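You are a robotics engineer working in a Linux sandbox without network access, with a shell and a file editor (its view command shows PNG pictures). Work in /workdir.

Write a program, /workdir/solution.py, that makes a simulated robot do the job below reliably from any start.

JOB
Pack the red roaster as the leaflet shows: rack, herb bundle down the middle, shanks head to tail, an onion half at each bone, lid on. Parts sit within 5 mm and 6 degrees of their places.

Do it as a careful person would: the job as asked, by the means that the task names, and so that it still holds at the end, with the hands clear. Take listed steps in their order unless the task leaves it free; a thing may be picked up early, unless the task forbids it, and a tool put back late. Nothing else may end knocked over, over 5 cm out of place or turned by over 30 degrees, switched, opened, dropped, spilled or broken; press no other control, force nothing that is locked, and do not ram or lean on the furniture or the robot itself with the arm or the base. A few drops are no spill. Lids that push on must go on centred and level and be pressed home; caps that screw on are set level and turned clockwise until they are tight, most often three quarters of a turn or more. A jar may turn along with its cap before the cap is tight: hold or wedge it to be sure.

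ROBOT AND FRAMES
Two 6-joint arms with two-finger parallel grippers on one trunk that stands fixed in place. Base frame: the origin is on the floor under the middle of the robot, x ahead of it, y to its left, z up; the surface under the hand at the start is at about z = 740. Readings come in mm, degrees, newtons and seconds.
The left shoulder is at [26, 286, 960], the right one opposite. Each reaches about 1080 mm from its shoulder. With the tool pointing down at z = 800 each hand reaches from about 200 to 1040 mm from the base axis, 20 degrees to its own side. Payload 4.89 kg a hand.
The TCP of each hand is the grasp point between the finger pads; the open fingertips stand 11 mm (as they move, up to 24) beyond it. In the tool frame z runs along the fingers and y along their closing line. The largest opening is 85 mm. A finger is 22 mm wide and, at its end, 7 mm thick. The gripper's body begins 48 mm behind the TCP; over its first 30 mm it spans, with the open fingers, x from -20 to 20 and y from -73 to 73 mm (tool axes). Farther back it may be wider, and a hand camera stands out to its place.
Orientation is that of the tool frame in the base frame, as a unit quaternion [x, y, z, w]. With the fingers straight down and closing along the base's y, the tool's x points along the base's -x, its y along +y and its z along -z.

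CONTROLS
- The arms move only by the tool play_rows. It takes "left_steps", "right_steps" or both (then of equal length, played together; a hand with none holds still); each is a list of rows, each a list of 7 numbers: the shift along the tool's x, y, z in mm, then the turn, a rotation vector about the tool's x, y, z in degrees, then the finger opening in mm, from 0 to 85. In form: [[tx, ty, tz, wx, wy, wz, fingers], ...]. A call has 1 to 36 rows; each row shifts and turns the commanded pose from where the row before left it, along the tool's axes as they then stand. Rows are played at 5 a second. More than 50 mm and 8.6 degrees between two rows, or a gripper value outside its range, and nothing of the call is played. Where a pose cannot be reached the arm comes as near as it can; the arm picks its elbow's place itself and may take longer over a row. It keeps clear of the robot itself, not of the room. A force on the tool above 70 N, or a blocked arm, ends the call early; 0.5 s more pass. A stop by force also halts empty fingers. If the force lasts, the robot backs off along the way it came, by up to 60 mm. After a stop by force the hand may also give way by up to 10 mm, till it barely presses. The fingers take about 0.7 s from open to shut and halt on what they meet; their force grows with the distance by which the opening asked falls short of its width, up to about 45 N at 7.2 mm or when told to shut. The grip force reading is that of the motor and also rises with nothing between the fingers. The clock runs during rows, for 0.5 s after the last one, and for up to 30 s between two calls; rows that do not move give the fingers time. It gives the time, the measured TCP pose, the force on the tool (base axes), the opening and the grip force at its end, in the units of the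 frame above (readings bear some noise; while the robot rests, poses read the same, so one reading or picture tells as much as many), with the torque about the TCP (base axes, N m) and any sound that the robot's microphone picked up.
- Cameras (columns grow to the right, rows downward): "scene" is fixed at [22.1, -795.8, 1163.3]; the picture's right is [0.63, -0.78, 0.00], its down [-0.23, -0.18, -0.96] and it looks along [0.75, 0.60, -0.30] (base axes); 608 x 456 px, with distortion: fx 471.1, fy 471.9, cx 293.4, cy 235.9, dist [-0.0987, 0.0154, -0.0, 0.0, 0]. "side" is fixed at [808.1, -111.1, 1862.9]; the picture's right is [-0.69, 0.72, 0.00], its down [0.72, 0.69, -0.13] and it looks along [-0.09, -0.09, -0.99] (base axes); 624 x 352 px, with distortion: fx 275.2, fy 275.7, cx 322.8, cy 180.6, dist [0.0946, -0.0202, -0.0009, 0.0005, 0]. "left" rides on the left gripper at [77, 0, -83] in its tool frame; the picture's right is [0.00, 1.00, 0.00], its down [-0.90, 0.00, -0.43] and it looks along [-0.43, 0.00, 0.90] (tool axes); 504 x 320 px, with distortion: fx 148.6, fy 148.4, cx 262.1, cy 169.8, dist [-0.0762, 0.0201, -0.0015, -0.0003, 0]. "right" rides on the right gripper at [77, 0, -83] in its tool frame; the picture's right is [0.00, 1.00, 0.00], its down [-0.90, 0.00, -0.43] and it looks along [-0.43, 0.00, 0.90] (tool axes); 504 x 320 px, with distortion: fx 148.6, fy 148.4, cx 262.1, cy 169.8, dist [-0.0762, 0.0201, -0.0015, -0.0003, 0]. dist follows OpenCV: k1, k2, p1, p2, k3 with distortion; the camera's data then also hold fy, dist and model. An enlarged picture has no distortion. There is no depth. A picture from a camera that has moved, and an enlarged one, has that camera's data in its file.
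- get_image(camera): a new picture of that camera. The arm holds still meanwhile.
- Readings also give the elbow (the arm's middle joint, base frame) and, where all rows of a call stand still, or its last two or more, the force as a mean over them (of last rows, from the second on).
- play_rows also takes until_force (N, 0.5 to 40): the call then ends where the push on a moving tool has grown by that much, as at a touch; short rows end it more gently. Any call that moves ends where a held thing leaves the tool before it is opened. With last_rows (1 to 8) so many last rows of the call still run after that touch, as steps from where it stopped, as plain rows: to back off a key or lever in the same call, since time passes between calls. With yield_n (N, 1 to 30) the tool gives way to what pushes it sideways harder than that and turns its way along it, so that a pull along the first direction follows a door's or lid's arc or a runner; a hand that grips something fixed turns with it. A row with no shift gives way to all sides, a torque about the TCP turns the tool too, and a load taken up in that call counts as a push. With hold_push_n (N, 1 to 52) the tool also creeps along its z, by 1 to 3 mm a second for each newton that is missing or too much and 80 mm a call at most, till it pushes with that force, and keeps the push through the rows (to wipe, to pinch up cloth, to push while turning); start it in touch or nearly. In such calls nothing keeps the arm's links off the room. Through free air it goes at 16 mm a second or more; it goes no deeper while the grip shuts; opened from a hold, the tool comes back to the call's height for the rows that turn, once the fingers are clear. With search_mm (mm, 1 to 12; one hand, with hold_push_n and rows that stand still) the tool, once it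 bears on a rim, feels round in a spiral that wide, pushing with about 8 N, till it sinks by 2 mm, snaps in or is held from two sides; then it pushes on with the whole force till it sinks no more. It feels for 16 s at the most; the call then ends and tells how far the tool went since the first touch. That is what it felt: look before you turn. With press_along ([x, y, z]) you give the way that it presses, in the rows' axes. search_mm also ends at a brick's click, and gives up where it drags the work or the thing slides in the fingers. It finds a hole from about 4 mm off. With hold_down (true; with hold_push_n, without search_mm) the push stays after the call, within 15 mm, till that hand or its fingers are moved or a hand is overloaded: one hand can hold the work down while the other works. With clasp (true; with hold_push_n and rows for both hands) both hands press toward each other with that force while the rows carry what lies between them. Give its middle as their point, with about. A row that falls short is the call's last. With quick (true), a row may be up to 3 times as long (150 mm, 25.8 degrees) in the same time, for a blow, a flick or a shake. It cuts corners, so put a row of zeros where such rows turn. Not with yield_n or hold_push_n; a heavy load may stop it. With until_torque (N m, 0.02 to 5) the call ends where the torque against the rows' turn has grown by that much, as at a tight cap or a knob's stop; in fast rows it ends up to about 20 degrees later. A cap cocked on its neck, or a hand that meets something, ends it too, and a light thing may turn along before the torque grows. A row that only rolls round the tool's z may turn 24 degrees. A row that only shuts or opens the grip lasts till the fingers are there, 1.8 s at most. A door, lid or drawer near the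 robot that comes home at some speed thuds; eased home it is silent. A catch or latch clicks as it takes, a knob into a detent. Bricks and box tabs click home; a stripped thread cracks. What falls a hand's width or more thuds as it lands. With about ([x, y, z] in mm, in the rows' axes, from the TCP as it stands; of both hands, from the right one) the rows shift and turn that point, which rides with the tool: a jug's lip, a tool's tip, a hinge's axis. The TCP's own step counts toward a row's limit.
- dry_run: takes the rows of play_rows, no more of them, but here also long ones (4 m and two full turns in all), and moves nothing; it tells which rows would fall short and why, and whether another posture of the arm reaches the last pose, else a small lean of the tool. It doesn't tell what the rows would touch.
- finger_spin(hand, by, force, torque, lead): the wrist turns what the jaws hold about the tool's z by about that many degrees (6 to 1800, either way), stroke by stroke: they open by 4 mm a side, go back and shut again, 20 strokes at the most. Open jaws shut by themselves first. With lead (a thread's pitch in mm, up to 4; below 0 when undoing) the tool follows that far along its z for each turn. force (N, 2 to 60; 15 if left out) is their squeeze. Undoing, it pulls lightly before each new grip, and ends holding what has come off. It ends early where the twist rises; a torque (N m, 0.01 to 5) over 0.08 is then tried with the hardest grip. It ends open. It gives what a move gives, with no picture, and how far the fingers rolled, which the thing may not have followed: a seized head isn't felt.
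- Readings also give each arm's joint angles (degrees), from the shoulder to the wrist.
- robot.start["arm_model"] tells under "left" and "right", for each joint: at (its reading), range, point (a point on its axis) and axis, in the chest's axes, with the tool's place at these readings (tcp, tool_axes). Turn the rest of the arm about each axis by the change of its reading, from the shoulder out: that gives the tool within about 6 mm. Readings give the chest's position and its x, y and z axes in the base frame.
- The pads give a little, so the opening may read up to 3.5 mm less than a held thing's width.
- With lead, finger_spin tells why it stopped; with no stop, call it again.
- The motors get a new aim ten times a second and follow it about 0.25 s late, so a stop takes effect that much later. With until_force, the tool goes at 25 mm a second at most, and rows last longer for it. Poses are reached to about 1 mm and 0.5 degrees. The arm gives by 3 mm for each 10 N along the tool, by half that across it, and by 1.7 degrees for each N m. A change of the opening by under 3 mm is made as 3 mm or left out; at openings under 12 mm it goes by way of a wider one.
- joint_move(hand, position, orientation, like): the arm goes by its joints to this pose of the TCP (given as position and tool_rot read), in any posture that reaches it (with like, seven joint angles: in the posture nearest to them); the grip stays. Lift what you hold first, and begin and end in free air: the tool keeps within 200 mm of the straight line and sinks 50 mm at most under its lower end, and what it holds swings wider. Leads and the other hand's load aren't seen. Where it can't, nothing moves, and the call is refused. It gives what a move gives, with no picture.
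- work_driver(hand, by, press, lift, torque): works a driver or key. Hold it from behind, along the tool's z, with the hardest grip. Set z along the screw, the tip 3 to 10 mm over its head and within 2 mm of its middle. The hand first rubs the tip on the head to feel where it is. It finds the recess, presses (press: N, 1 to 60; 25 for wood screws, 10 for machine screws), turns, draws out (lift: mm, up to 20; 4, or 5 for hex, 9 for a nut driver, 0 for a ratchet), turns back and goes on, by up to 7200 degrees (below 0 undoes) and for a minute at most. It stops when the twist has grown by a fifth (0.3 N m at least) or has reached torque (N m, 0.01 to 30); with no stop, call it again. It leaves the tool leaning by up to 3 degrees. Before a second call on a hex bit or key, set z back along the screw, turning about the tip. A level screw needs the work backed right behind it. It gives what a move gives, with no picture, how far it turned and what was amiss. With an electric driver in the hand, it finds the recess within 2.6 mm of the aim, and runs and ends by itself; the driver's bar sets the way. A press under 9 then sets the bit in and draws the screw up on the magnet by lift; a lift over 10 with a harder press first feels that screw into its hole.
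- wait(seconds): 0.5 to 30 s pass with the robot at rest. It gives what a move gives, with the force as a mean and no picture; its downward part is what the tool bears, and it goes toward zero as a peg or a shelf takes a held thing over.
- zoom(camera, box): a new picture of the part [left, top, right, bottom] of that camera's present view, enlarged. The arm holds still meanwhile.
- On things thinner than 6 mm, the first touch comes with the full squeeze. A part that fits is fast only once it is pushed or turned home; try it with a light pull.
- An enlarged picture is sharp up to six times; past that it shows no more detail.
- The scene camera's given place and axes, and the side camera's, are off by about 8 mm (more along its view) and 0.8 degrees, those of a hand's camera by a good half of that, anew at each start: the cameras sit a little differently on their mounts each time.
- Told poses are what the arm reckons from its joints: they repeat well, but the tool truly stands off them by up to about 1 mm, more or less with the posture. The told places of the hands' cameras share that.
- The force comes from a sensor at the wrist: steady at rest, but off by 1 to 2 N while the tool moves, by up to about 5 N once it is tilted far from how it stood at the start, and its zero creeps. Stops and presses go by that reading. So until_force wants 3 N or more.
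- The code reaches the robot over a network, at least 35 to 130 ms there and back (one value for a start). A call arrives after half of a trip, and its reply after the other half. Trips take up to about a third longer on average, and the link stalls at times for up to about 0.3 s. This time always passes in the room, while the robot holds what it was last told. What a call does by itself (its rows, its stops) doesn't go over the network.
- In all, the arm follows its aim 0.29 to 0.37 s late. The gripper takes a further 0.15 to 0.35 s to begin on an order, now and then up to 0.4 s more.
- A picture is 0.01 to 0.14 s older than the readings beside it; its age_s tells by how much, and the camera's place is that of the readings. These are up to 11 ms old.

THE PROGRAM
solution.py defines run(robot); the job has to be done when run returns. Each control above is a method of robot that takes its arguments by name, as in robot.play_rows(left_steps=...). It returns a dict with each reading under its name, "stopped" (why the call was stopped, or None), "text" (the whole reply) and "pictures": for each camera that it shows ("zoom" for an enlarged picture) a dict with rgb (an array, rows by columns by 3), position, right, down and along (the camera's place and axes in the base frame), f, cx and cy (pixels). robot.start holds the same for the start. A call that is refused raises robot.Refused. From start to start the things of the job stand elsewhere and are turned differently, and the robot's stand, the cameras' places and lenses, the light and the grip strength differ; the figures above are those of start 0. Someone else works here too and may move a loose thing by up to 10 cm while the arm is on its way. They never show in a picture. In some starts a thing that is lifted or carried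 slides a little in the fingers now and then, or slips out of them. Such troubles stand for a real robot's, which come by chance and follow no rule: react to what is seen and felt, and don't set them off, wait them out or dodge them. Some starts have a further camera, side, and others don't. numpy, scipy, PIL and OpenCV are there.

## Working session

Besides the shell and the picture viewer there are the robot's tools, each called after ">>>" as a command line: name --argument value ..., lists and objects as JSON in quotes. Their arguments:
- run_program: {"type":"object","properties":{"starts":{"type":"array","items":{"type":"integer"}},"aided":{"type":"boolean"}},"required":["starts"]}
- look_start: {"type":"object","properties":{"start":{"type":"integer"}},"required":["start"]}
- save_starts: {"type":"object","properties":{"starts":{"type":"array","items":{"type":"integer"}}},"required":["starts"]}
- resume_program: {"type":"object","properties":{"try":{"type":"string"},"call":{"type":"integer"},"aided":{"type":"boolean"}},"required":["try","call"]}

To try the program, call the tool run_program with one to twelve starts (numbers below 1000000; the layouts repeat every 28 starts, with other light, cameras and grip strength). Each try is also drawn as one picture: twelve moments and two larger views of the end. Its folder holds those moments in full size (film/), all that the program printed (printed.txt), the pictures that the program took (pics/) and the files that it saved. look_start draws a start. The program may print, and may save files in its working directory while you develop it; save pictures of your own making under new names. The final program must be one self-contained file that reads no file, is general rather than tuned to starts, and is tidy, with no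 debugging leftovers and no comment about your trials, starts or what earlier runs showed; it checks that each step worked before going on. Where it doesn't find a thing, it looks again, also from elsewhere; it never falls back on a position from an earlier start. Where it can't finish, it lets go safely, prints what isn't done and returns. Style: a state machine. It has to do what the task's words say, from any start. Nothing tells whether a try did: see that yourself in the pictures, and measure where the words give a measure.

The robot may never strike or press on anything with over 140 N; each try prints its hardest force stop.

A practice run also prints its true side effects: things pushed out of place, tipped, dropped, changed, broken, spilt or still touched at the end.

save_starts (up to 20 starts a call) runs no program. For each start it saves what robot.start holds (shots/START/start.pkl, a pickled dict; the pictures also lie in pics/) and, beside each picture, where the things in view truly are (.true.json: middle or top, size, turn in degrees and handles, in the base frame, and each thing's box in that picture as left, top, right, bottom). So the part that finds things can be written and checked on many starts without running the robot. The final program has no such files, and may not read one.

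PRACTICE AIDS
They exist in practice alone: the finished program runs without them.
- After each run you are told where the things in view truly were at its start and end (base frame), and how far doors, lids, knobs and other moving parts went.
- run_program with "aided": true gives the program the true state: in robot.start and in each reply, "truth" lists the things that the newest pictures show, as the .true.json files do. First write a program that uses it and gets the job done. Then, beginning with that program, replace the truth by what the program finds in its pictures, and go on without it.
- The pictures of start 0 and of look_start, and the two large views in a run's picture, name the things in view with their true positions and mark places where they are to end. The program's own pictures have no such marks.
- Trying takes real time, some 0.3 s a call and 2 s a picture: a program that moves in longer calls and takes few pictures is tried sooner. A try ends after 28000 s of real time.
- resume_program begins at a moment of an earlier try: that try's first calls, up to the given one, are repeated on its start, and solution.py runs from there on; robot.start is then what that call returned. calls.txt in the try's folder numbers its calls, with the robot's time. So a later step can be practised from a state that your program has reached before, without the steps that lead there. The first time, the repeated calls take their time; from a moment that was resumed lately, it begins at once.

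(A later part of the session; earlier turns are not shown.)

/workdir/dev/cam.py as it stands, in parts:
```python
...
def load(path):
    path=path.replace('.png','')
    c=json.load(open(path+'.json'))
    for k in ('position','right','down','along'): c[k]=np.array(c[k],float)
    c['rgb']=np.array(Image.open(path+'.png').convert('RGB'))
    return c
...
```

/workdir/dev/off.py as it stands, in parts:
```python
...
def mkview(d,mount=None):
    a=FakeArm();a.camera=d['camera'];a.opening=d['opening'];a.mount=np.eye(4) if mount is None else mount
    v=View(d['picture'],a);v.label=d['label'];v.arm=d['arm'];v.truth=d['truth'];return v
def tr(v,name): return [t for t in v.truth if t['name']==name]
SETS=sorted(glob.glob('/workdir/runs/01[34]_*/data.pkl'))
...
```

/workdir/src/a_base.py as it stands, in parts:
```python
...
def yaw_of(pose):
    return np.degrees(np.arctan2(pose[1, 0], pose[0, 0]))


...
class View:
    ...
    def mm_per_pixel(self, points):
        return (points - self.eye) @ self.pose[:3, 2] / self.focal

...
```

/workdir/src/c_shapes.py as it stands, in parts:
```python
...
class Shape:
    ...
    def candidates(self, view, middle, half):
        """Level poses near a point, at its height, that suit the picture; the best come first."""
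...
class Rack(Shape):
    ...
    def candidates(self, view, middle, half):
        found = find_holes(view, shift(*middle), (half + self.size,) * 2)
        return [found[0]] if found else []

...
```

```bash
cd /workdir && cat dev/off.py dev/t7.py dev/x9.py dev/clear.py; ls shots/0; python3 -c "
import json;print(json.dumps(json.load(open('shots/0/pics/000_scene.true.json')))[:3000])"
```

```text
import sys,glob,pickle,time,os
from PIL import Image
np_=__import__('numpy');np_.set_printoptions(linewidth=170,suppress=True,precision=2)
exec(open('/workdir/src/a_base.py').read())
for n in ('b_vision','c_shapes','d_plan'):
    if os.path.exists('/workdir/src/%s.py'%n): exec(compile(open('/workdir/src/%s.py'%n).read(),n,'exec'))
class FakeArm: pass
def mkview(d,mount=None):
    a=FakeArm();a.camera=d['camera'];a.opening=d['opening'];a.mount=np.eye(4) if mount is None else mount
    v=View(d['picture'],a);v.label=d['label'];v.arm=d['arm'];v.truth=d['truth'];return v
def tr(v,name): return [t for t in v.truth if t['name']==name]
SETS=sorted(glob.glob('/workdir/runs/01[34]_*/data.pkl'))
def views(f):
    m=pickle.load(open(f.replace('data.pkl','mount.pkl'),'rb'))
    return [mkview(d,m[d['arm']]) for d in pickle.load(open(f,'rb'))]
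def grid(ims,cols,size=None,out='/workdir/pics/m.png'):
    ims=[np.clip(i,0,255).astype(np.uint8) for i in ims];ims=[np.dstack([i]*3) if i.ndim==2 else i for i in ims]
    size=size or ims[0].shape[1::-1];ims=[cv2.resize(i,size,interpolation=cv2.INTER_AREA) for i in ims]
    while len(ims)%cols: ims.append(ims[0]*0)
    Image.fromarray(np.vstack([np.hstack(ims[i:i+cols]) for i in range(0,len(ims),cols)])).save(out)
exec(open('/workdir/dev/off.py').read())
KINDS={'red roaster':ROASTER,'red roaster lid':LID,'seared lamb shank':SHANK,'red onion half':ONION,'herb bundle':HERB,'roasting rack':RACK}
def tpose(t):
    c=list(t['centre']);n=t['name']
    if 'roaster' in n: c[2]=t['foot_top_z'][0]
    if 'rack' in n: c[2]=t['foot_top_z'][0]+PLATE
    return level(*c,t['yaw']+(0 if 'shank' in n else 90))
if __name__=='__main__':
  for f in SETS:
    V=views(f);print(f[-16:-9])
    tests=[((1,13),n,(850,200),330) for n in('seared lamb shank','red onion half','herb bundle')]+[((7,8),'red roaster lid',None,120),((3,5),'roasting rack',None,100),((0,6),'red roaster',None,100)]+[((i,i+1),V[i].label,0,50) for i in range(14,24,2)]
    o=''
    for I,n,mid,half in tests:
        s=KINDS[n];vs=[V[i] for i in I];t0=time.time()
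        if mid is None: mid=tr(V[0],n)[0]['centre']
        elif mid==0: mid=vs[0].on_plane(vs[0].size/2,765)
        o+=' | '+s.name
        for p,sh in locate(s,vs,mid,half):
            T=min((tpose(t) for t in tr(V[13 if I[0] in(1,) or I[0]>13 else 0],n)),key=lambda T:gap(T,p))
            o+=' %.2f'%sh+('(%.0f,%.0f,%.0f%s)'%(gap(T,p),p[2,3]-T[2,3],wrap(yaw_of(p)-yaw_of(T),s.period) if s is not ONION else 0,'' if s.flattened(p) is not None else '~') if gap(T,p)<25 else '[X]')
        if s is ROASTER: o+='\n'
    print(o)

import pickle
def run(robot):
    L,R=Arm(robot,'left'),Arm(robot,'right')
    data=[];last={}
    zoom=robot.zoom
    class Wrap:
        start=robot.start
        def zoom(s,**k):
            r=zoom(**k);last['r']=r;return r
        def play_rows(s,**k): return robot.play_rows(**k)
    L.robot=R.robot=Wrap()
    known={}
    def shot(a,label,pts,pose):
        stop=a.move(pose);e=untwist(inverse(pose)@a.pose)

        v=a.picture(pts);tr=last['r']['truth']
        data.append(dict(label=label,arm=a.name,camera=a.camera,opening=a.opening,picture=last['r']['pictures']['zoom'],truth=tr))
        return tr
    area=lambda y0,y1:np.array([(x,y,TABLE) for x in(590,1110) for y in(y0,y1)])
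    t1=shot(R,'survey',area(-650,150),R.viewpoint([850,-250,TABLE],500,18))
    t2=shot(L,'survey',area(-250,550),L.viewpoint([850,150,TABLE],500,18))
    get=lambda t,n:[np.array(x['centre']) for x in t if x['name']==n]
    park=lambda a:a.move(level(520,a.side*400,1060)@DOWN)
    park(L)
    rack=get(t1,'roasting rack')[0];rack[2]=749
    for sl,asd,sw in((8,0,0),(30,0,-70),(42,0,0),(30,0,70)):
        shot(R,'rack',ball(rack,118,20),R.viewpoint(rack,270,sl,asd,sw))
    ro=get(t1,'red roaster')[0];ro[2]=827
    shot(R,'roaster',ball(ro,140,0),R.viewpoint(ro,270))
    lid=get(t1,'red roaster lid')[0]
    for asd in(20,-20): shot(R,'lid',ball(lid,145,30),R.viewpoint(lid,320,8,asd))
    park(R)
    for sl,asd,sw in((8,0,0),(30,0,-70),(42,0,0),(30,0,70)):
        t=shot(L,'rack',ball(rack,118,20),L.viewpoint(rack,270,sl,asd,sw))
    t2=shot(L,'food',ball([ro[0]+20,ro[1]+390,TABLE],250,0),L.viewpoint([ro[0]+20,ro[1]+390,TABLE],450,12))
    for n,r in(('seared lamb shank',80),('red onion half',50),('herb bundle',65)):
        for c in get(t2,n):
            for asd in(25,-25): shot(L,n,ball(c,r,30),L.viewpoint(c,230,8,asd))
    pickle.dump(data,open('data.pkl','wb'))
import sys; sys.path.insert(0,'/workdir/dev')
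from fitshank import *
from lib0 import Rx,Ry
import itertools
C=np.load('/workdir/dev/shankC.npy');SV=mesh(C)
def tipz(w): return 11+np.sqrt(57.5**2-(w/2-5.5)**2)-44
def seg(a,b,hx,step=4):
    a=np.array(a,float);b=np.array(b,float);n=int(np.linalg.norm(a-b)/step)+2
    t=np.linspace(0,1,n)[:,None];P=a+(b-a)*t
    return np.vstack([np.c_[np.full(n,x),P] for x in np.linspace(-hx,hx,int(2*hx/7)+2)])
def gripper(w,hull=True):
    t=tipz(w);h=w/2
    ang=np.arcsin((37-(h-5.5))/57.5/1.0)
    ky=62+6-(85-w)**2*0.0013;kz=-87.5+(85-w)*0.3
    P=[seg((h,t),(h+7.5,t),11),seg((h+7.5,t),(h+7.5,t-37),11),seg((h,t),(h,t-37),11)]
    if hull: P+=[seg((h+13.5,t-6.5),(h+31,t-47),7.5)]
    else: P+=[seg((h+13.5,t-6.5),(h+13.5,t-38),7.5),seg((h+13.5,t-40),(h+31,t-47),7.5)]
    P+=[seg((h+31,t-47),(ky,kz),14),seg((h+5,t-40),(h+31,t-47),14),seg((h+2,t-45),(h-3,t-58),14),seg((h*.7+9,t-60),(19,-80),19.5),seg((h*.7-3,t-60),(7,-80),19.5),seg((0,-48),(17,-48),15),seg((ky,kz),(40,-90),14)]
    P=np.vstack(P);P=np.vstack([P,P*[1,-1,1]])
    B=[(x,y,z) for x in(-54,-42,-31) for y in(-20,0,20) for z in(-73,-92,-111)]+[(x,y,z) for x,z in((85,-73),(97,-95),(64,-83)) for y in(-13,0,13)]+[(38*np.cos(a),38*np.sin(a),z) for a in np.arange(0,6.2,.5) for z in(-93,-130)]
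    return np.vstack([P,B])
def wall(P):
    f=np.clip((P[:,2]-4)/84,0,1);a=113+8*f;b=78+8*f;n=3.1
    r=((np.abs(P[:,0])/a)**n+(np.abs(P[:,1])/b)**n)**(1/n)
    g=np.hypot((np.abs(P[:,0])/a/r)**(n-1)/a,(np.abs(P[:,1])/b/r)**(n-1)/b)
    d=np.abs((r-1)/g-2.5)-2.5;dz=P[:,2]-88
    d=np.where((r>1)&(dz<0),-(r-1)/g,d)
    return np.where(dz>0,np.hypot(np.maximum(d,0),dz),d)
def box(P,c,h):
    q=np.abs(P-c)-h;return np.linalg.norm(np.maximum(q,0),axis=1)+np.minimum(q.max(1),0)
def tabs(P): return box(np.abs(P),[80,0,40],[13,2,26])
def herb(P): return np.hypot(np.maximum(np.abs(P[:,0])-42,0),np.hypot(P[:,1],P[:,2]-22.2))-10.5
def shank(P,s):
    Q=P*[s,s,1]-[-28,41,39.2];r=np.interp(Q[:,0],XS,C[:,0])+1.5
    return np.hypot(np.maximum(np.abs(Q[:,0])-62.5,0),np.maximum(np.hypot(Q[:,1],Q[:,2])-r,0))
def report(P,what):
    d=dict(wall=wall(P).min(),tab=tabs(P).min(),plate=P[:,2].min()-13.2,herb=herb(P).min())
    if what=='shank': d['other']=shank(P,-1).min()
    else: d['s1']=shank(P,1).min();d['s2']=shank(P,-1).min()
    return d
if __name__=='__main__':
  for hull in(True,False):
    out=[]
    for lean,pitch,gx,deep in itertools.product((10,14,17,20,23,26,30),(-20,-10,0,10,20,30),(-28,-24,-20,-16,-12),(4,7,10)):
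        R=Rx(lean)@Ry(pitch)@np.diag([-1.,1,-1])
        V=SV.reshape(-1,3);L=(V-[gx,0,0])@R;near=np.abs(L[:,0])<11
        lo,hi=L[near,1].min(),L[near,1].max();w=hi-lo
        p=np.array([-28+gx,41,39.2])+R@[0,(lo+hi)/2,deep-tipz(w)]
        d=report(gripper(w+4,hull)@R.T+p,'shank');out.append((min(d.values()),lean,pitch,gx,deep,w,d))
    for deep in(4,7,10):
        for o in sorted([o for o in out if o[4]==deep],key=lambda o:-o[0])[:4]: print(hull,np.round(o[:6],1),{k:round(float(v),1) for k,v in o[6].items()})
    out=[]
    for yaw,lean,pitch,low in itertools.product(range(0,180,10),(0,5,10,15,-5,-10,-15),(0,10,20,30,-10,-20,-30),(1,)):
        R=Rz(yaw)@Rx(lean)@Ry(pitch)@np.diag([-1.,1,-1])
        G=gripper(50,hull)@R.T
        c=np.array([70,38,21.2]);p=c-R[:,2]*(tipz(46)-5)
        lift=max(0,13.2+1-(G[:,2].min()+p[2]));p=p-R[:,2]*lift
        d=report(G+p,'onion');d.pop('plate');out.append((min(d.values()),yaw,lean,pitch,5-lift,d))
    for deep in(-4,0,2,4):
        for o in sorted([o for o in out if o[4]>=deep],key=lambda o:-o[0])[:3]: print(hull,'onion',np.round(o[:5],1),{k:round(float(v),1) for k,v in o[5].items()})
pics
start.pkl
{"time_s": 0.0, "things": [{"name": "red roaster", "centre": [752.0, -324.0, 784.0], "size": [180.0, 290.0, 88.0], "yaw": -88.0, "tilt": 0, "foot_top_z": [740.0, 828.0], "box": [279, 246, 396, 333]}, {"name": "roasting rack", "centre": [750.0, -125.0, 771.0], "size": [149.0, 219.0, 62.0], "yaw": -95.0, "tilt": 0, "foot_top_z": [740.0, 802.0], "box": [218, 248, 293, 300]}, {"name": "seared lamb shank", "centre": [724.0, 101.0, 778.0], "size": [125.0, 54.0, 52.0], "yaw": -1.0, "tilt": 0, "foot_top_z": [752.0, 804.0], "box": [168, 241, 211, 265]}, {"name": "red onion half", "centre": [834.0, 146.0, 763.0], "size": [46.0, 46.0, 28.0],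 "yaw": 82.0, "tilt": 26, "foot_top_z": [739.0, 786.0], "box": [204, 235, 221, 248]}, {"name": "seared lamb shank", "centre": [723.0, 23.0, 778.0], "size": [125.0, 54.0, 52.0], "yaw": -1.0, "tilt": 0, "foot_top_z": [752.0, 804.0], "box": [188, 248, 233, 273]}, {"name": "red onion half", "centre": [839.0, 13.0, 766.0], "size": [46.0, 46.0, 28.0], "yaw": 86.0, "tilt": 0, "foot_top_z": [752.0, 780.0], "box": [240, 243, 258, 258]}, {"name": "herb bundle", "centre": [970.0, 122.0, 761.0], "size": [21.0, 90.0, 18.0], "yaw": 180.0, "tilt": 0, "foot_top_z": [752.0, 770.0], "box": [241, 227, 265, 238]}, {"name": "red roaster lid", "centre": [753.0, -538.0, 770.0], "size": [184.0, 254.0, 60.0], "yaw": -89.0, "tilt": 0, "foot_top_z": [740.0, 800.0], "box": [375, 299, 500, 377]}, {"name": "white prep board", "centre": [815.0, 61.0, 746.0], "size": [150.0, 340.0, 12.0], "yaw": -91.0, "tilt": 0, "foot_top_z": [740.0, 752.0], "box": [160, 235, 290, 283]}]}
```

View /workdir/start0/pics/000_scene.png

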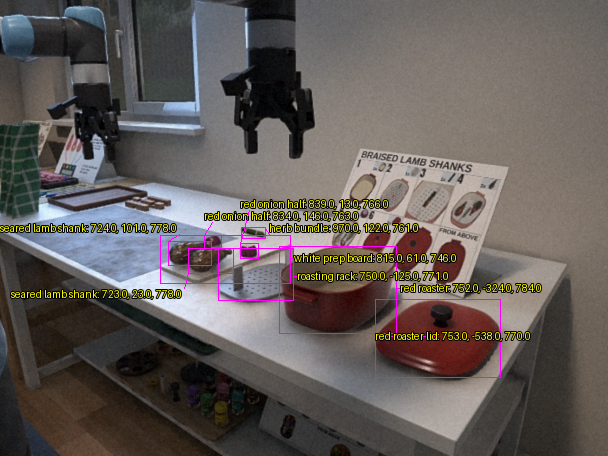

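```bash
cd /workdir && python3 - <<'E'
import json,glob
for s in range(28):
    T={}
    for f in sorted(glob.glob(f'shots/{s}/pics/*.true.json')):
        for t in json.load(open(f))['things']:
            T[(t['name'],tuple(t['centre']))]=t
    o=f'{s:2d} '
    for n,k in (('red roaster','R'),('red roaster lid','L'),('roasting rack','K'),('white prep board','B'),('seared lamb shank','S'),('red onion half','O'),('herb bundle','H')):
        for t in T.values():
            if t['name']==n:
                c=t['centre'];o+=f"{k}({c[0]:.0f},{c[1]:.0f}"+(f",{c[2]:.0f}" if k in 'SOH' else '')+f" {t['yaw']:.0f}"+(f" t{t['tilt']}" if t['tilt'] else '')+') '
    print(o)
    others=set(t['name'] for t in T.values())-{'red roaster','red roaster lid','roasting rack','white prep board','seared lamb shank','red onion half','herb bundle'}
    if others: print('   ',others)
E
ls start0/pics; cat start0/pics/000_scene.json | head -50
```

```text
 0 R(752,-324 -88) L(753,-538 -89) K(750,-125 -95) B(815,61 -91) S(724,101,778 -1) S(723,23,778 -1) O(834,146,763 82 t26) O(839,13,766 86) H(970,122,761 180) 
 1 R(720,-330 -94) L(735,-537 -90) K(751,-132 -92) B(745,49 -87) S(614,116,778 -180) S(625,26,778 175) O(773,90,766 -87) O(750,18,766 -170) H(894,18,761 -41) 
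 2 R(718,-278 -90) L(754,-501 -91) K(669,-90 -89) B(746,100 -88) S(685,231,762 155 t81) S(656,57,778 2) O(775,140,766 -88) O(759,44,766 -91) H(914,136,761 -112) 
 3 R(841,-236 -88) L(802,-441 -89) K(855,-44 -90) S(752,197,778 165) S(743,114,778 0) O(865,192,766 -90) O(859,97,766 151) H(971,204,761 -59) 
 4 R(883,-262 -90) L(886,-478 -85) K(833,-65 -94) S(791,152,778 0) S(790,74,778 0) O(913,151,766 -90) O(912,73,766 -90) H(1049,70,761 -72) 
 5 R(788,-135 -90) L(779,-339 -88) K(724,67 98) B(785,255 -89) S(678,317,778 -177) S(675,212,778 -16) O(876,319,766 40) O(889,159,760 169 t17) H(983,187,749 -69) 
 6 R(790,-216 -93) L(710,-438 83) K(785,-25 -90) B(787,148 -91) S(661,211,778 -171) S(605,28,765 -103 t15) O(818,186,766 -91) O(816,109,766 -91) H(939,145,761 -5) 
 7 R(857,-174 -84) L(885,-387 -90) K(885,25 -90) B(904,202 -92) S(813,244,778 -2) S(811,166,778 -2) O(925,252,766 101) O(913,154,766 -15) H(1010,241,761 153) 
 8 R(753,-274 -92) L(761,-482 -90) K(805,-65 -92) B(785,103 -90) S(653,221,762 -7 t110) S(693,64,778 0) O(802,170,766 -165) O(815,64,766 -90) H(941,150,761 -135) 
 9 R(754,-318 -90) L(824,-527 -87) K(783,-128 -91) B(788,56 -90) S(696,95,778 0) S(696,17,778 0) O(800,92,766 2) O(818,17,766 -90) H(942,58,761 -55) 
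10 R(779,-176 -90) L(800,-388 -85) K(805,15 -93) S(717,237,778 166) S(762,152,778 -1) O(845,254,766 -70) O(908,157,766 146) H(924,267,761 38) 
11 R(838,-180 -91) L(824,-392 -89) K(816,18 -87) B(820,197 -89) S(691,276,778 122) S(729,155,778 1) O(901,242,766 102) O(851,158,766 -89) H(982,132,761 96) 
12 R(791,-268 -92) L(787,-480 -90) K(817,-73 -92) B(797,106 -89) S(705,143,778 1) S(625,-24,766 -88 t1) O(820,132,766 91) O(765,72,766 -90) H(948,59,761 58) 
13 R(791,-161 -89) L(784,-385 -101) K(765,21 -90) B(777,205 -92) S(687,247,778 -2) S(642,177,778 179) O(806,262,766 -122) O(836,155,766 -100) H(926,201,761 -71) 
14 R(825,-187 -90) L(772,-397 -88) K(792,23 -80) B(823,210 -92) S(732,251,778 -2) S(730,173,778 -2) O(903,255,766 151) O(872,171,766 171) H(1033,223,749 176) 
15 R(849,-129 -88) L(878,-345 -92) K(895,65 -86) S(826,288,778 -2) S(824,210,778 -2) O(948,284,766 -92) O(945,206,766 -92) H(1021,226,761 141) 
16 R(839,-310 -91) L(800,-533 94) K(835,-125 -90) B(847,42 -90) S(742,101,778 119) S(647,-72,761 -74 t81) O(877,81,766 -90) O(877,3,766 -90) H(973,21,761 59) 
17 R(821,-163 -88) L(781,-395 -91) K(822,25 -90) B(835,211 -89) S(757,282,778 117) S(744,170,778 1) O(912,262,766 63) O(862,148,766 -177) H(980,151,761 -92) 
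18 R(773,-315 -87) L(788,-525 -88) K(761,-123 -90) B(782,57 -88) S(696,139,778 85) S(692,15,778 2) O(811,97,766 -88) O(833,6,766 48) H(931,112,761 82) 
19 R(804,-219 -92) L(828,-430 -88) K(853,-22 -90) B(852,154 -88) S(804,200,778 87) S(669,30,765 -96 t5) O(881,194,766 -88) O(883,116,766 -88) H(956,119,761 156) 
20 R(897,-180 -85) L(870,-409 -87) K(885,25 -90) S(811,278,778 94) S(819,153,778 2) O(924,247,766 87) O(941,157,766 -88) H(1075,249,761 142) 
21 R(761,-120 -91) L(707,-380 102) K(760,67 -88) B(736,256 -92) S(563,362,761 -134 t103) S(642,220,778 -2) O(783,326,766 32) O(764,216,766 -92) H(930,231,749 -169 t60) 
22 R(852,-262 -88) L(854,-503 -89) K(835,-75 -90) B(835,103 -90) S(689,148,778 180) S(743,64,778 0) O(791,151,766 99) O(865,64,766 -90) H(883,158,761 54) 
23 R(778,-228 -90) L(763,-446 83) K(777,-37 -92) B(816,146 -89) S(723,183,778 1) S(725,105,778 1) O(834,220,766 29) O(891,105,766 -16) H(935,175,761 112) 
24 R(756,-221 -93) L(770,-444 -88) K(785,-25 -90) B(785,153 -90) S(638,224,778 1) S(693,114,778 0) O(816,227,766 101) O(833,104,766 34) H(928,87,761 74) 
25 R(857,-127 -91) L(835,-337 -90) K(831,60 -90) B(834,250 -87) S(727,309,778 -12) S(745,205,778 3) O(846,288,766 102) O(922,246,766 -173) H(1022,234,757 -119 t15) 
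26 R(829,-225 -89) L(846,-443 -93) K(863,-27 -92) B(875,158 -89) S(771,218,778 32) S(784,117,778 1) O(928,197,766 160) O(925,110,766 -40) H(1020,181,761 -45) 
27 R(747,-276 -85) L(671,-500 -90) K(673,-81 89) B(740,92 -90) S(599,141,778 10) S(648,54,778 0) O(770,131,766 -90) O(773,65,766 -93) H(892,83,761 88) 
000_left.json
000_left.png
000_right.json
000_right.png
000_scene.json
000_scene.png
000_side.json
000_side.png
{"position": [22.1, -795.8, 1163.3], "right": [0.6257, -0.7801, 0.0], "down": [-0.2305, -0.1849, -0.9553], "along": [0.7452, 0.5977, -0.2955], "f": 471.1, "cx": 293.4, "cy": 235.9, "fy": 471.9, "dist": [-0.0987, 0.0154, -0.0, 0.0, 0], "model": "radial", "age_s": 0.09}
```

```bash
cd /workdir && for r in 005 006 007 008 009 010 011 012; do echo == $r; head -c 1800 runs/${r}_start0/printed.txt; done; grep -rhi "left the\|leaves" runs/*/printed.txt | head -5
```

```text
== 005
move right [ 950.8 -292.3  981.1] err [-0.5  0.4 -0. ] [0.08 0.19 0.03] F [0.1, 1.2, 0.6] T [-0.16, 0.01, -0.11] w 85.1 0.0 t 2.7
clock: 2.7
left_position: [537.2, 159.7, 1030.6]
left_tool_rot: [0.0, 1.0, 0.0, 0.0]
left_ft_force: [-0.1, 0.4, -0.1]
left_torque: [-0.06, -0.02, 0.0]
left_width: 85.1
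left_finger_force: 0.0
left_joint angles: [14.3, 6.8, 0.0, 99.4, 106.3, 90.0, 14.3]
left_elbow: [107.0, 401.0, 1382.0]
right_position: [950.3, -291.9, 981.1]
right_tool_rot: [0.094, 0.935, -0.027, 0.342]
right_ft_force: [0.1, 1.2, 0.6]
right_torque: [-0.16, 0.01, -0.11]
right_width: 85.1
right_finger_force: 0.0
right_joint angles: [1.7, 45.6, 0.0, 67.6, 152.8, 97.6, 10.4]
right_elbow: [363.0, -404.0, 1256.9]
right joints allow a turn about the tool's z of: [160.0, -180.0]
chest position: [-0.1, -0.1, 959.9]
chest axes: [[1.0, 0.0001, 0.0], [-0.0001, 1.0, 0.0], [0.0, 0.0, 1.0]]
dict_keys(['stopped', 'text', 'clock', 'left_position', 'left_tool_rot', 'left_ft_force', 'left_torque', 'left_width', 'left_finger_force', 'left_joint angles', 'left_elbow', 'right_position', 'right_tool_rot', 'right_ft_force', 'right_torque', 'right_width', 'right_finger_force', 'right_joint angles', 'right_elbow', "right joints allow a turn about the tool's z of", 'chest position', 'chest axes', 'pictures']) dict_keys([])
taken
dict_keys(['stopped', 'text', 'taken', 'pictures'])
move right [ 987.9 -459.7  986.1] err [0.3 0.2 0.6] [ 0.27 -0.08  0.1 ] F [-0.1, 1.0, 0.6] T [-0.13, 0.03, -0.07] w 85.1 0.1 t 4.5
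move right [1007.7 -357.   986.1] err [ 0.5  0.1 -0.9] [-0.26 -0.29  0.15] F [0.5, 0.5, 0.8] T [-0.09, 0.08, -0.05] w 85.1 0.2 t 5.9
move right [1027.4 -254.2  986.1] err [ 0.1 -0.4 -0.4] [-0.26  0.08 -0.1 ] F [0.5, 0.6, 0.4] T [-0.1, 0.04, -0.05] w 85.1 0.1 t 7.3
move right [1047.2 -151.5  986.1] e== 006
{'stopped': None, 'text': 'every row is in reach', 'every row is in reach': '', 'truth': [{'name': 'red roaster', 'centre': [752.0, -324.0, 784.0], 'size': [180.0, 290.0, 88.0], 'yaw': -88.0, 'tilt': 0, 'foot_top_z': [740.0, 828.0]}, {'name': 'roasting rack', 'centre': [750.0, -125.0, 771.0], 'size': [149.0, 219.0, 62.0], 'yaw': -95.0, 'tilt': 0, 'foot_top_z': [740.0, 802.0]}, {'name': 'seared lamb shank', 'centre': [724.0, 101.0, 778.0], 'size': [125.0, 54.0, 52.0], 'yaw': -1.0, 'tilt': 0, 'foot_top_z': [752.0, 804.0]}, {'name': 'red onion half', 'centre': [834.0, 146.0, 763.0], 'size': [46.0, 46.0, 28.0], 'yaw': 82.0, 'tilt': 26, 'foot_top_z': [739.0, 786.0]}, {'name': 'seared lamb shank', 'centre': [723.0, 23.0, 778.0], 'size': [125.0, 54.0, 52.0], 'yaw': -1.0, 'tilt': 0, 'foot_top_z': [752.0, 804.0]}, {'name': 'red onion half', 'centre': [839.0, 13.0, 766.0], 'size': [46.0, 46.0, 28.0], 'yaw': 86.0, 'tilt': 0, 'foot_top_z': [752.0, 780.0]}, {'name': 'herb bundle', 'centre': [970.0, 122.0, 761.0], 'size': [21.0, 90.0, 18.0], 'yaw': 180.0, 'tilt': 0, 'foot_top_z': [752.0, 770.0]}, {'name': 'red roaster lid', 'centre': [753.0, -538.0, 770.0], 'size': [184.0, 254.0, 60.0], 'yaw': -89.0, 'tilt': 0, 'foot_top_z': [740.0, 800.0]}, {'name': 'white prep board', 'centre': [815.0, 61.0, 746.0], 'size': [150.0, 340.0, 12.0], 'yaw': -91.0, 'tilt': 0, 'foot_top_z': [740.0, 752.0]}], 'pictures': {}}
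{'stopped': None, 'text': 'right hand would fall short: row 1 (row 1: joint 3 at its end (1 is at the shoulder); short by 367.0 mm and 0.0 degrees; no clear posture reaches the last pose from here)', 'right hand would fall short': 'row 1 (row 1: joint 3 at its end (1 is at the shoulder); short by 367.0 mm and 0.0 degrees; no clear posture reaches the last pose from here)', 'truth': [{'== 007
move left [ 500.  400. 1030.] err [ 0.1  0.5 -0.4] [-0.23 -0.11 -0.11] F [-0.4, -0.3, -0.6] T [0.05, -0.06, 0.02] w 85.1 0.1 t 2.1
move right [ 670.3 -118.   870. ] err [-0.4  0.  -0.1] [0.01 0.23 0.19] F [0.0, 0.1, 0.7] T [0.02, 0.02, 0.0] w 40.0 0.0 t 4.6
move right [ 670.3 -118.   790. ] err [ 0.2 -0.6 -1.1] [-0.13 -0.45 -0.27] F [0.0, 0.2, 0.4] T [0.0, -0.01, 0.01] w 40.0 0.2 t 6.2
fingers right 0 F [-0.1, 0.6, 0.3] T [-0.1, 0.02, 0.0] w 3.9 41.8 t 7.8
   TRUE roasting rack [750.0, -126.0, 771.0] -95.0 0 [740.0, 802.0]
move right [ 670.3 -118.   820. ] err [0.9 0.6 0. ] [-0.1   0.35  0.07] F [-0.1, 0.4, -2.2] T [0.0, 0.18, -0.02] w 3.9 41.5 t 9.4
clock: 10.9
left_position: [500.4, 400.2, 1029.4]
left_tool_rot: [0.0, 1.0, 0.0, 0.0]
left_ft_force: [-0.5, -0.2, -0.5]
left_mean force: [-0.41, -0.15, -0.59]
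left_torque: [0.02, -0.06, 0.02]
left_width: 85.1
left_finger_force: 0.1
left_joint angles: [-15.1, -7.7, 0.0, 113.9, 106.3, 90.0, -15.2]
left_elbow: [7.0, 398.0, 1381.1]
right_position: [671.1, -117.6, 819.1]
right_tool_rot: [0.043, 0.999, -0.001, -0.003]
right_ft_force: [0.3, 0.2, -2.1]
right_mean force: [-0.01, 0.45, -2.25]
right_torque: [0.02, 0.24, -0.01]
right_width: 3.9
right_finger_force: 41.7
right_joint angles: [15.0, 37.3, 0.0, 89.8, 126.7, 89.9, 19.9]
right_elbow: [307.1, -347.0, 1298.1]
chest position: [0.0, -0.1, 959.9]
chest axes: [[1.0, 0.0, -0.0001], [0.0, 1.0, 0.0], [0.0001, 0.0, 1.0]]
   TRUE roasting rack [751.0, -124.0, 799.0] -95.0 1 [767.0, 832.0]
move right [ 670.3 -118.   920. ] err [-0.8 -0.2 -0.3] [-0.11  0.    0.07] F [0.3, 0.4, -2.6] T [-0.05, 0.22, -0.01] w 3.9 41.6 t 13.0
   TRUE roasting rack [749.0, -125.0, 900.0] -95.0 0 [869.0, 932.0]
move right [ 672.  -326.8  920. ] err [ 0.4 -0.5 -0.8] [ 0.   -0.11 -0.17] F [0.5, 0.3, -2.2] T [-0.== 008
move right [ 550. -450. 1050.] err [-0.3 -0.5 -0.2] [ 0.23 -0.11 -0.11] F [0.0, 1.0, 0.7] T [-0.15, 0.01, 0.01] w 85.1 0.0 t 1.5
move left [ 742.5 -125.   889.3] err [ 0.   0.6 -0.5] [0.32 0.24 0.26] F [-0.7, -0.9, 0.1] T [0.11, -0.11, 0.04] w 85.1 0.1 t 4.1
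move left [711.3 -86.3 878.4] err [ 0.5 -0.1  0.2] [-0.16 -0.4  -0.23] F [-1.6, -1.0, 0.8] T [0.19, -0.14, 0.17] w 85.1 0.1 t 6.2
move left [750.  -70.3 878.4] err [ 0.   0.1 -0.4] [-0.22  0.21 -0.14] F [-1.9, 0.3, -1.1] T [-0.11, -0.23, 0.18] w 85.1 0.1 t 8.2
move left [ 750.  -148.8  895.5] err [ 0.8 -0.2 -0.1] [-0.01 -0.16  0.09] F [0.0, 0.3, -0.6] T [-0.05, 0.0, 0.01] w 85.1 0.1 t 9.8
move left [ 755.3 -119.7  889.3] err [-0.7  0.6  0.2] [0.03 0.18 0.09] F [0.8, -0.1, -2.1] T [-0.03, 0.14, -0.01] w 85.1 0.1 t 11.9
DRY -45 80 left hand would fall short: row 11 (row 11: joint 3 at its end (1 is at the shoulder); short by 6.0 mm and 8.0 degrees; no clear posture reaches the last pose from here; it does with the tool turned by [0.0, -30.0, 0.0] degrees about the base axes)
move left [ 775.7 -150.7  892.9] err [-3.7  4.1 -0.8] [-1.12 -0.37 -8.08] F [0.5, 0.3, -0.3] T [-0.05, 0.07, 0.0] w 85.1 0.1 t 14.9
move left [ 684.3 -125.   873.1] err [0.3 0.6 0.1] [-0.25 -0.02  0.04] F [-0.1, -1.4, 2.6] T [0.17, 0.2, 0.16] w 85.1 0.1 t 17.4
move left [ 735.  -137.6  888.2] err [ 0.  -0.9 -0.2] [0.41 0.12 0.03] F [0.3, -1.1, 0.1] T [0.13, 0.04, 0.04] w 85.1 0.0 t 19.4
move left [704. 101. 906.] err [ 0.1  0.6 -1.1] [-0.35 -0.23 -0.15] F [-0.5, 0.4, -0.8] T [-0.03, -0.08, 0.01] w 72.5 0.0 t 21.6
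move left [704. 101. 786.] err [-0.2  0.2  0.1] [-0.11  0.12 -0.15] F [0.1, -0.9, -0.1] T [0.12, 0.0, 0.01] w 72.5 0.0 t 23.5
fingers left 60 F [-0.2, -0.3, -0.2] T [0.04, -0.02, 0.02] w 60.5 0.0 t 25.0
[0.0, 0.0, 0.1]
fingers left 56.9 F== 009
   TRUE [721.0, 400.0, 767.0] -1.0 0 [741.0, 793.0]
=== roll 10
move left [701.1 408.2 856.7] err [-0.   0.2 -0.2] [ 0.07  0.18 -0.15] F [0.5, 0.5, -0.7] T [-0.08, 0.07, 0.01] w 66.4 0.0 t 106.5
move left [701.  401.5 780. ] err [ 0.4 -0.1  0.5] [-0.04  0.17 -0.27] F [-0.6, -0.5, -0.8] T [0.06, -0.09, 0.03] w 66.4 0.1 t 108.4
fingers left 57 F [-0.6, -0.4, -1.0] T [0.05, -0.09, 0.03] w 57.1 0.0 t 109.7
fingers left 50.5 F [-0.4, -0.9, -0.1] T [0.02, -0.05, 0.02] w 52.4 6.5 t 111.0
move left [701.  401.5 800. ] err [ 0.3  0.  -0.9] [ 0.3  -0.15  0.2 ] F [-0.4, 0.0, -2.2] T [-0.02, -0.05, 0.0] w 52.4 7.6 t 112.3
move left [701.  399.2 786. ] err [-0.1 -0.1  0.7] [-0.42 -0.18 -0.04] F [0.2, 0.3, -1.4] T [-0.05, 0.04, 0.02] w 52.4 7.2 t 113.4
STOP stopped in row 6 (left hand): the force on the tool changed by as much as was asked; the commanded pose now lies on the row's line, as far along as the tool got
move left [701.  399.2 776. ] err [ 0.2 -0.2  6.5] [ 0.05  0.16 -0.03] F [1.6, -0.1, -0.1] T [-0.02, 0.14, 0.03] w 52.4 8.0 t 115.4
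   TRUE [721.0, 400.0, 769.0] 0.0 10 [738.0, 800.0]
fingers left 66 F [0.8, -0.1, -0.5] T [0.01, 0.11, 0.03] w 66.1 0.1 t 117.3
move left [701.  392.  862.2] err [-0.6 -0.  -0.5] [ 0.04 -0.07 -0.04] F [0.9, 0.5, -1.0] T [-0.07, 0.13, 0.0] w 66.1 0.0 t 119.2
   TRUE [720.0, 404.0, 767.0] -2.0 0 [741.0, 793.0]
move left [713.2 404.2 875.9] err [-0.1  0.5  0.3] [-0.03  0.13  0.15] F [-0.5, -0.9, -1.0] T [0.11, -0.1, 0.03] w 66.1 0.0 t 123.0
=== roll 18
move left [700.5 418.8 855.9] err [-0.1 -0.2  0.3] [-0.07 -0.4  -0.15] F [-0.4, 0.4, -0.2] T [-0.06, -0.06, 0.03] w 66.1 0.2 t 124.2
move left [700.1 406.7 779.8] err [ 0.  -0.1 -0. ] [-0.17  0.08  0.04] F [0.0, -0.1, 0.0] T [0.02, -0.01, 0.03] w 66.1 0.1 t 126.1
fingers left 57 F [0.2, 0.2, -0.3] == 010
move left [700. 300. 900.] err [-0.4 -0.4  0.4] [ 0.23  0.23 -0.23] F [0.6, 0.7, -0.8] T [-0.11, 0.09, 0.01] w 60.5 0.0 t 106.5
move left [839.  13. 856.] err [0.4 0.5 0.8] [ 0.    0.11 -0.23] F [0.2, -0.1, -1.2] T [-0.01, 0.03, 0.01] w 60.5 0.1 t 109.0
move left [839.  13. 776.] err [ 0.3 -0.6 -0.2] [-0.23  0.    0.34] F [0.4, 0.2, -0.5] T [-0.03, 0.05, 0.02] w 60.5 0.0 t 110.9
fingers left 52 F [0.6, 0.2, -0.5] T [-0.03, 0.08, 0.03] w 52.4 0.2 t 112.0
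fingers left 48.9 F [0.4, 0.3, -0.5] T [-0.04, 0.04, 0.02] w 49.3 0.1 t 113.6
fingers left 45.8 F [0.4, 0.2, -0.3] T [-0.03, 0.04, 0.02] w 46.5 0.1 t 115.2
fingers left 42.7 F [0.5, 0.3, -0.1] T [-0.01, 0.06, 0.03] w 45.6 10.0 t 116.8
fingers left 39.6 F [0.4, 0.5, -0.3] T [-0.06, 0.04, 0.03] w 45.6 25.1 t 118.1
move left [839.  13. 866.] err [-0.6  0.   0.2] [-0.23 -0.11 -0.23] F [0.3, -0.1, -1.8] T [0.0, 0.03, 0.0] w 45.6 25.0 t 120.3
[0.13, -0.02, -1.79]
   TRUE red onion half [834.0, 146.0, 763.0] 82.0 25 [739.0, 786.0]
   TRUE red onion half [838.0, 13.0, 856.0] 86.0 0 [842.0, 871.0]
move left [720. 560. 865.] err [-1.7  0.1  1.4] [0.   0.   0.34] F [-0.3, -0.3, -1.0] T [0.04, -0.06, 0.01] w 45.6 25.2 t 125.6
move left [720.  560.  765.5] err [ 0.2  0.3 -0.1] [ 0.23 -0.23 -0.23] F [0.3, 0.2, -0.2] T [-0.06, 0.05, 0.02] w 45.6 25.4 t 128.1
fingers left 60 F [0.7, 0.3, 0.3] T [-0.05, 0.1, 0.02] w 59.9 0.1 t 129.4
move left [720. 560. 865.] err [0.4 0.2 0.3] [-0.11  0.11  0.34] F [0.3, 0.0, -0.9] T [-0.01, 0.04, 0.0] w 85.1 0.1 t 130.7
   TRUE red onion half [834.0, 146.0, 763.0] 82.0 25 [739.0, 786.0]
   TRUE red onion half [720.0, 560.0, 755.0] 85.0 0 [741.0, 769.0]
move left [760.7 560.  846.6] err [ 0.2 -0.2  0.3] [ 0.2   0.16 -0.25] F [0.8, -0.3, -0.9] T [0.03, 0.13, -0.01] w 85.1 0.1 t 132.1
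move left [700.8 560.== 011
{'left': {'at': [14.33, 6.8, 0.0, 99.4, 106.23, 89.98, 14.28], 'range': [[-170.0, 170.0], [-95.0, 112.0], [0.0, 0.0], [2.0, 164.0], [-66.0, 273.0], [-170.0, 170.0], [-175.0, 175.0]], 'point': [[60.0, 420.0, 0.0], [25.8, 286.3, 0.0], [25.8, 286.3, 0.0], [107.0, 400.8, 422.0], [471.8, 307.6, 312.6], [440.3, 184.5, 312.6], [537.3, 159.7, 212.7]], 'axis': [[0.0, 0.0, -1.0], [0.2476, 0.9689, 0.0], [0.0, 0.0, 0.0], [0.2476, 0.9689, 0.0], [-0.2476, -0.9689, 0.0], [0.9689, -0.2476, 0.0006], [-0.0005, 0.0005, 1.0]], 'slides': [False, False, False, False, False, False, False], 'tcp': [537.3, 159.6, 70.7], 'tool_axes': [[-1.0, 0.0008, -0.0005], [0.0008, 1.0, -0.0005], [0.0005, -0.0005, -1.0]]}, 'right': {'at': [-1.39, 4.99, 0.0, 95.2, 100.16, 89.96, -1.34], 'range': [[-170.0, 170.0], [-95.0, 112.0], [0.0, 0.0], [2.0, 164.0], [-66.0, 273.0], [-170.0, 170.0], [-175.0, 175.0]], 'point': [[60.0, -420.0, 0.0], [63.4, -282.0, 0.0], [63.4, -282.0, 0.0], [97.1, -413.9, 423.4], [482.8, -423.3, 354.1], [485.9, -296.3, 354.1], [585.8, -298.7, 254.0]], 'axis': [[0.0, 0.0, 1.0], [0.0243, 0.9997, 0.0], [0.0, 0.0, 0.0], [0.0243, 0.9997, 0.0], [-0.0243, -0.9997, 0.0], [-0.9997, 0.0243, 0.0005], [-0.0004, 0.0008, -1.0]], 'slides': [False, False, False, False, False, False, False], 'tcp': [585.8, -298.6, 112.0], 'tool_axes': [[-1.0, 0.0009, 0.0004], [0.0009, 1.0, 0.0008], [-0.0004, 0.0008, -1.0]]}}
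move right [ 560. -360. 1020.] err [ 0.1 -0.3 -0.3] [0.03 0.01 0.12] F [-0.3, 0.2, -0.1] T [0.0, -0.07, 0.04] w 85.1 0.0 t 4.1
POSE [560.1, -360.3, 1019.7] [0.9, -0.428, -0.035, 0.073] 85.1
move right [ 560. -360. 1020.] err [ 0.4  1.3 -0.3] [ -5.94  -4.94 -47.72] F [0.3, -0.1, 0.4] T [0.03, 0.02, 0.01] w 85.1 0.1 t 6.1
fingers right 85 F [0.0, 0.0, 0.3] T [0.01, -0.02, 0.02] w 85.1 0.0 t 7.4
POSE [560.4== 012
   TRUE [724.0, 101.0, 778.0] -1.0 0 [752.0, 804.0]
move left [724. 101. 898.] err [-0.1 -0.6  0. ] [ 0.    0.11 -0.11] F [0.7, 0.2, -1.0] T [-0.04, 0.1, 0.01] w 66.4 0.1 t 2.0
=== shank -35
move left [689.  101.6 838.7] err [0.3 0.4 0.3] [0.  0.  0.2] F [0.9, -0.7, 0.3] T [0.09, 0.12, 0.02] w 63.3 0.2 t 3.1
move left [689.  101.6 788.7] err [ 0.6 -0.3 -0.2] [ 0.    0.11 -0.15] F [-0.4, -0.9, -0.5] T [0.12, -0.08, 0.01] w 63.3 0.1 t 4.2
   g 50 w 52.1 f 8.3
move left [689.  101.6 848.7] err [-0.9 -0.4 -0.4] [-0.   -0.46 -0.03] F [-0.1, -0.4, -2.7] T [0.05, 0.02, 0.0] w 52.1 8.4 t 11.2
move left [629.  101.6 848.7] err [0.4 0.7 0.4] [ 0.    0.23 -0.03] F [0.2, -0.2, -2.6] T [0.05, 0.05, 0.01] w 52.1 7.6 t 12.4
move left [689.  101.6 848.7] err [-0.2 -0.1  0.2] [ 0.    0.34 -0.03] F [0.2, 0.0, -1.8] T [-0.03, 0.05, 0.0] w 52.1 8.5 t 13.5
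   TRUE [724.0, 101.0, 838.0] -1.0 0 [811.0, 864.0]
move left [689.  101.6 796.7] err [ 0.6 -0.  -0.6] [-0.12 -0.46 -0.03] F [-0.3, -0.5, -1.7] T [0.06, -0.02, 0.01] w 52.1 8.2 t 14.7
move left [689.  101.6 788.7] err [ 0.2 -0.2  0.4] [ 0.34 -0.23 -0.03] F [0.0, 0.4, -1.4] T [-0.05, 0.04, 0.02] w 52.1 8.3 t 15.8
fingers left 60 F [-0.2, 0.7, 0.4] T [-0.1, -0.03, 0.02] w 60.5 0.0 t 17.7
move left [689.  101.6 848.7] err [-0.7 -0.  -0.2] [-0.11  0.12 -0.03] F [0.1, -0.5, -0.6] T [0.06, 0.01, 0.01] w 60.5 0.1 t 18.8
   TRUE [724.0, 101.0, 778.0] -1.0 0 [752.0, 804.0]
=== shank 0
move left [724.  101.  839.8] err [-0.5  0.1  0. ] [ 0.34 -0.23 -0.03] F [0.1, 0.0, -0.6] T [-0.01, 0.01, 0.0] w 64.4 0.1 t 20.4
move left [724.  101.  789.8] err [ 0.7 -0.4  1. ] [-0.11  0.12  0.54] F [-0.5, 0.5, -1.0] T [-0.08, -0.07, 0.01] w 64.4 0.0 t 21.5
   g 44 w 45.6 f 4.8
   g 41 w 44.5 f 17.9
move left [724.  101.  849.8] err [-0.7  0.6 -1.1] [-0.35 -0.23 -STOP stopped in row 1 (left hand): the held thing left the tool; the commanded pose is now the measured one
STOP stopped in row 3 (left hand): the held thing left the tool; the commanded pose is now the measured one
STOP stopped in row 3 (left hand): the held thing left the tool; the commanded pose is now the measured one
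```

```bash
cd /workdir && cat > dev/t14.py <<'E'
exec(open('/workdir/dev/off.py').read())
for f in SETS:
    d=pickle.load(open(f,'rb'));v=mkview(d[0]);t0=time.time()
    r=RACK.candidates(v,(800,-50,749),200)
    print(f[-16:-9],v.mm_per_pixel(np.array([800,-50,749.])).round(2),[(p[:3,3].round(),round(yaw_of(p))) for p in r],tr(v,'roasting rack')[0]['centre'],round(time.time()-t0,1))
E
python3 dev/t14.py
```

```text
start30 2.2 [(array([665., -88., 751.]), 1)] [669.0, -90.0, 771.0] 0.2
start56 2.2 [(array([ 754., -131.,  753.]), -6)] [750.0, -125.0, 771.0] 0.1
start61 2.19 [(array([720.,  62., 748.]), 7)] [724.0, 67.0, 771.0] 0.1
start62 2.19 [(array([786., -24., 746.]), 0)] [785.0, -25.0, 771.0] 0.1
start63 2.2 [(array([882.,  14., 749.]), 0)] [885.0, 25.0, 771.0] 0.1
start64 2.2 [(array([803., -69., 753.]), -2)] [805.0, -65.0, 771.0] 0.1
start71 2.2 [(array([891.,  58., 749.]), 4)] [895.0, 65.0, 771.0] 0.1
start72 2.19 [(array([ 839., -129.,  751.]), 0)] [835.0, -125.0, 771.0] 0.1
start75 2.2 [(array([856., -23., 742.]), 0)] [853.0, -22.0, 771.0] 0.1
start77 2.19 [(array([753.,  69., 757.]), 2)] [760.0, 67.0, 771.0] 0.1
start81 2.2 [(array([827.,  57., 754.]), 0)] [831.0, 60.0, 771.0] 0.1
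```

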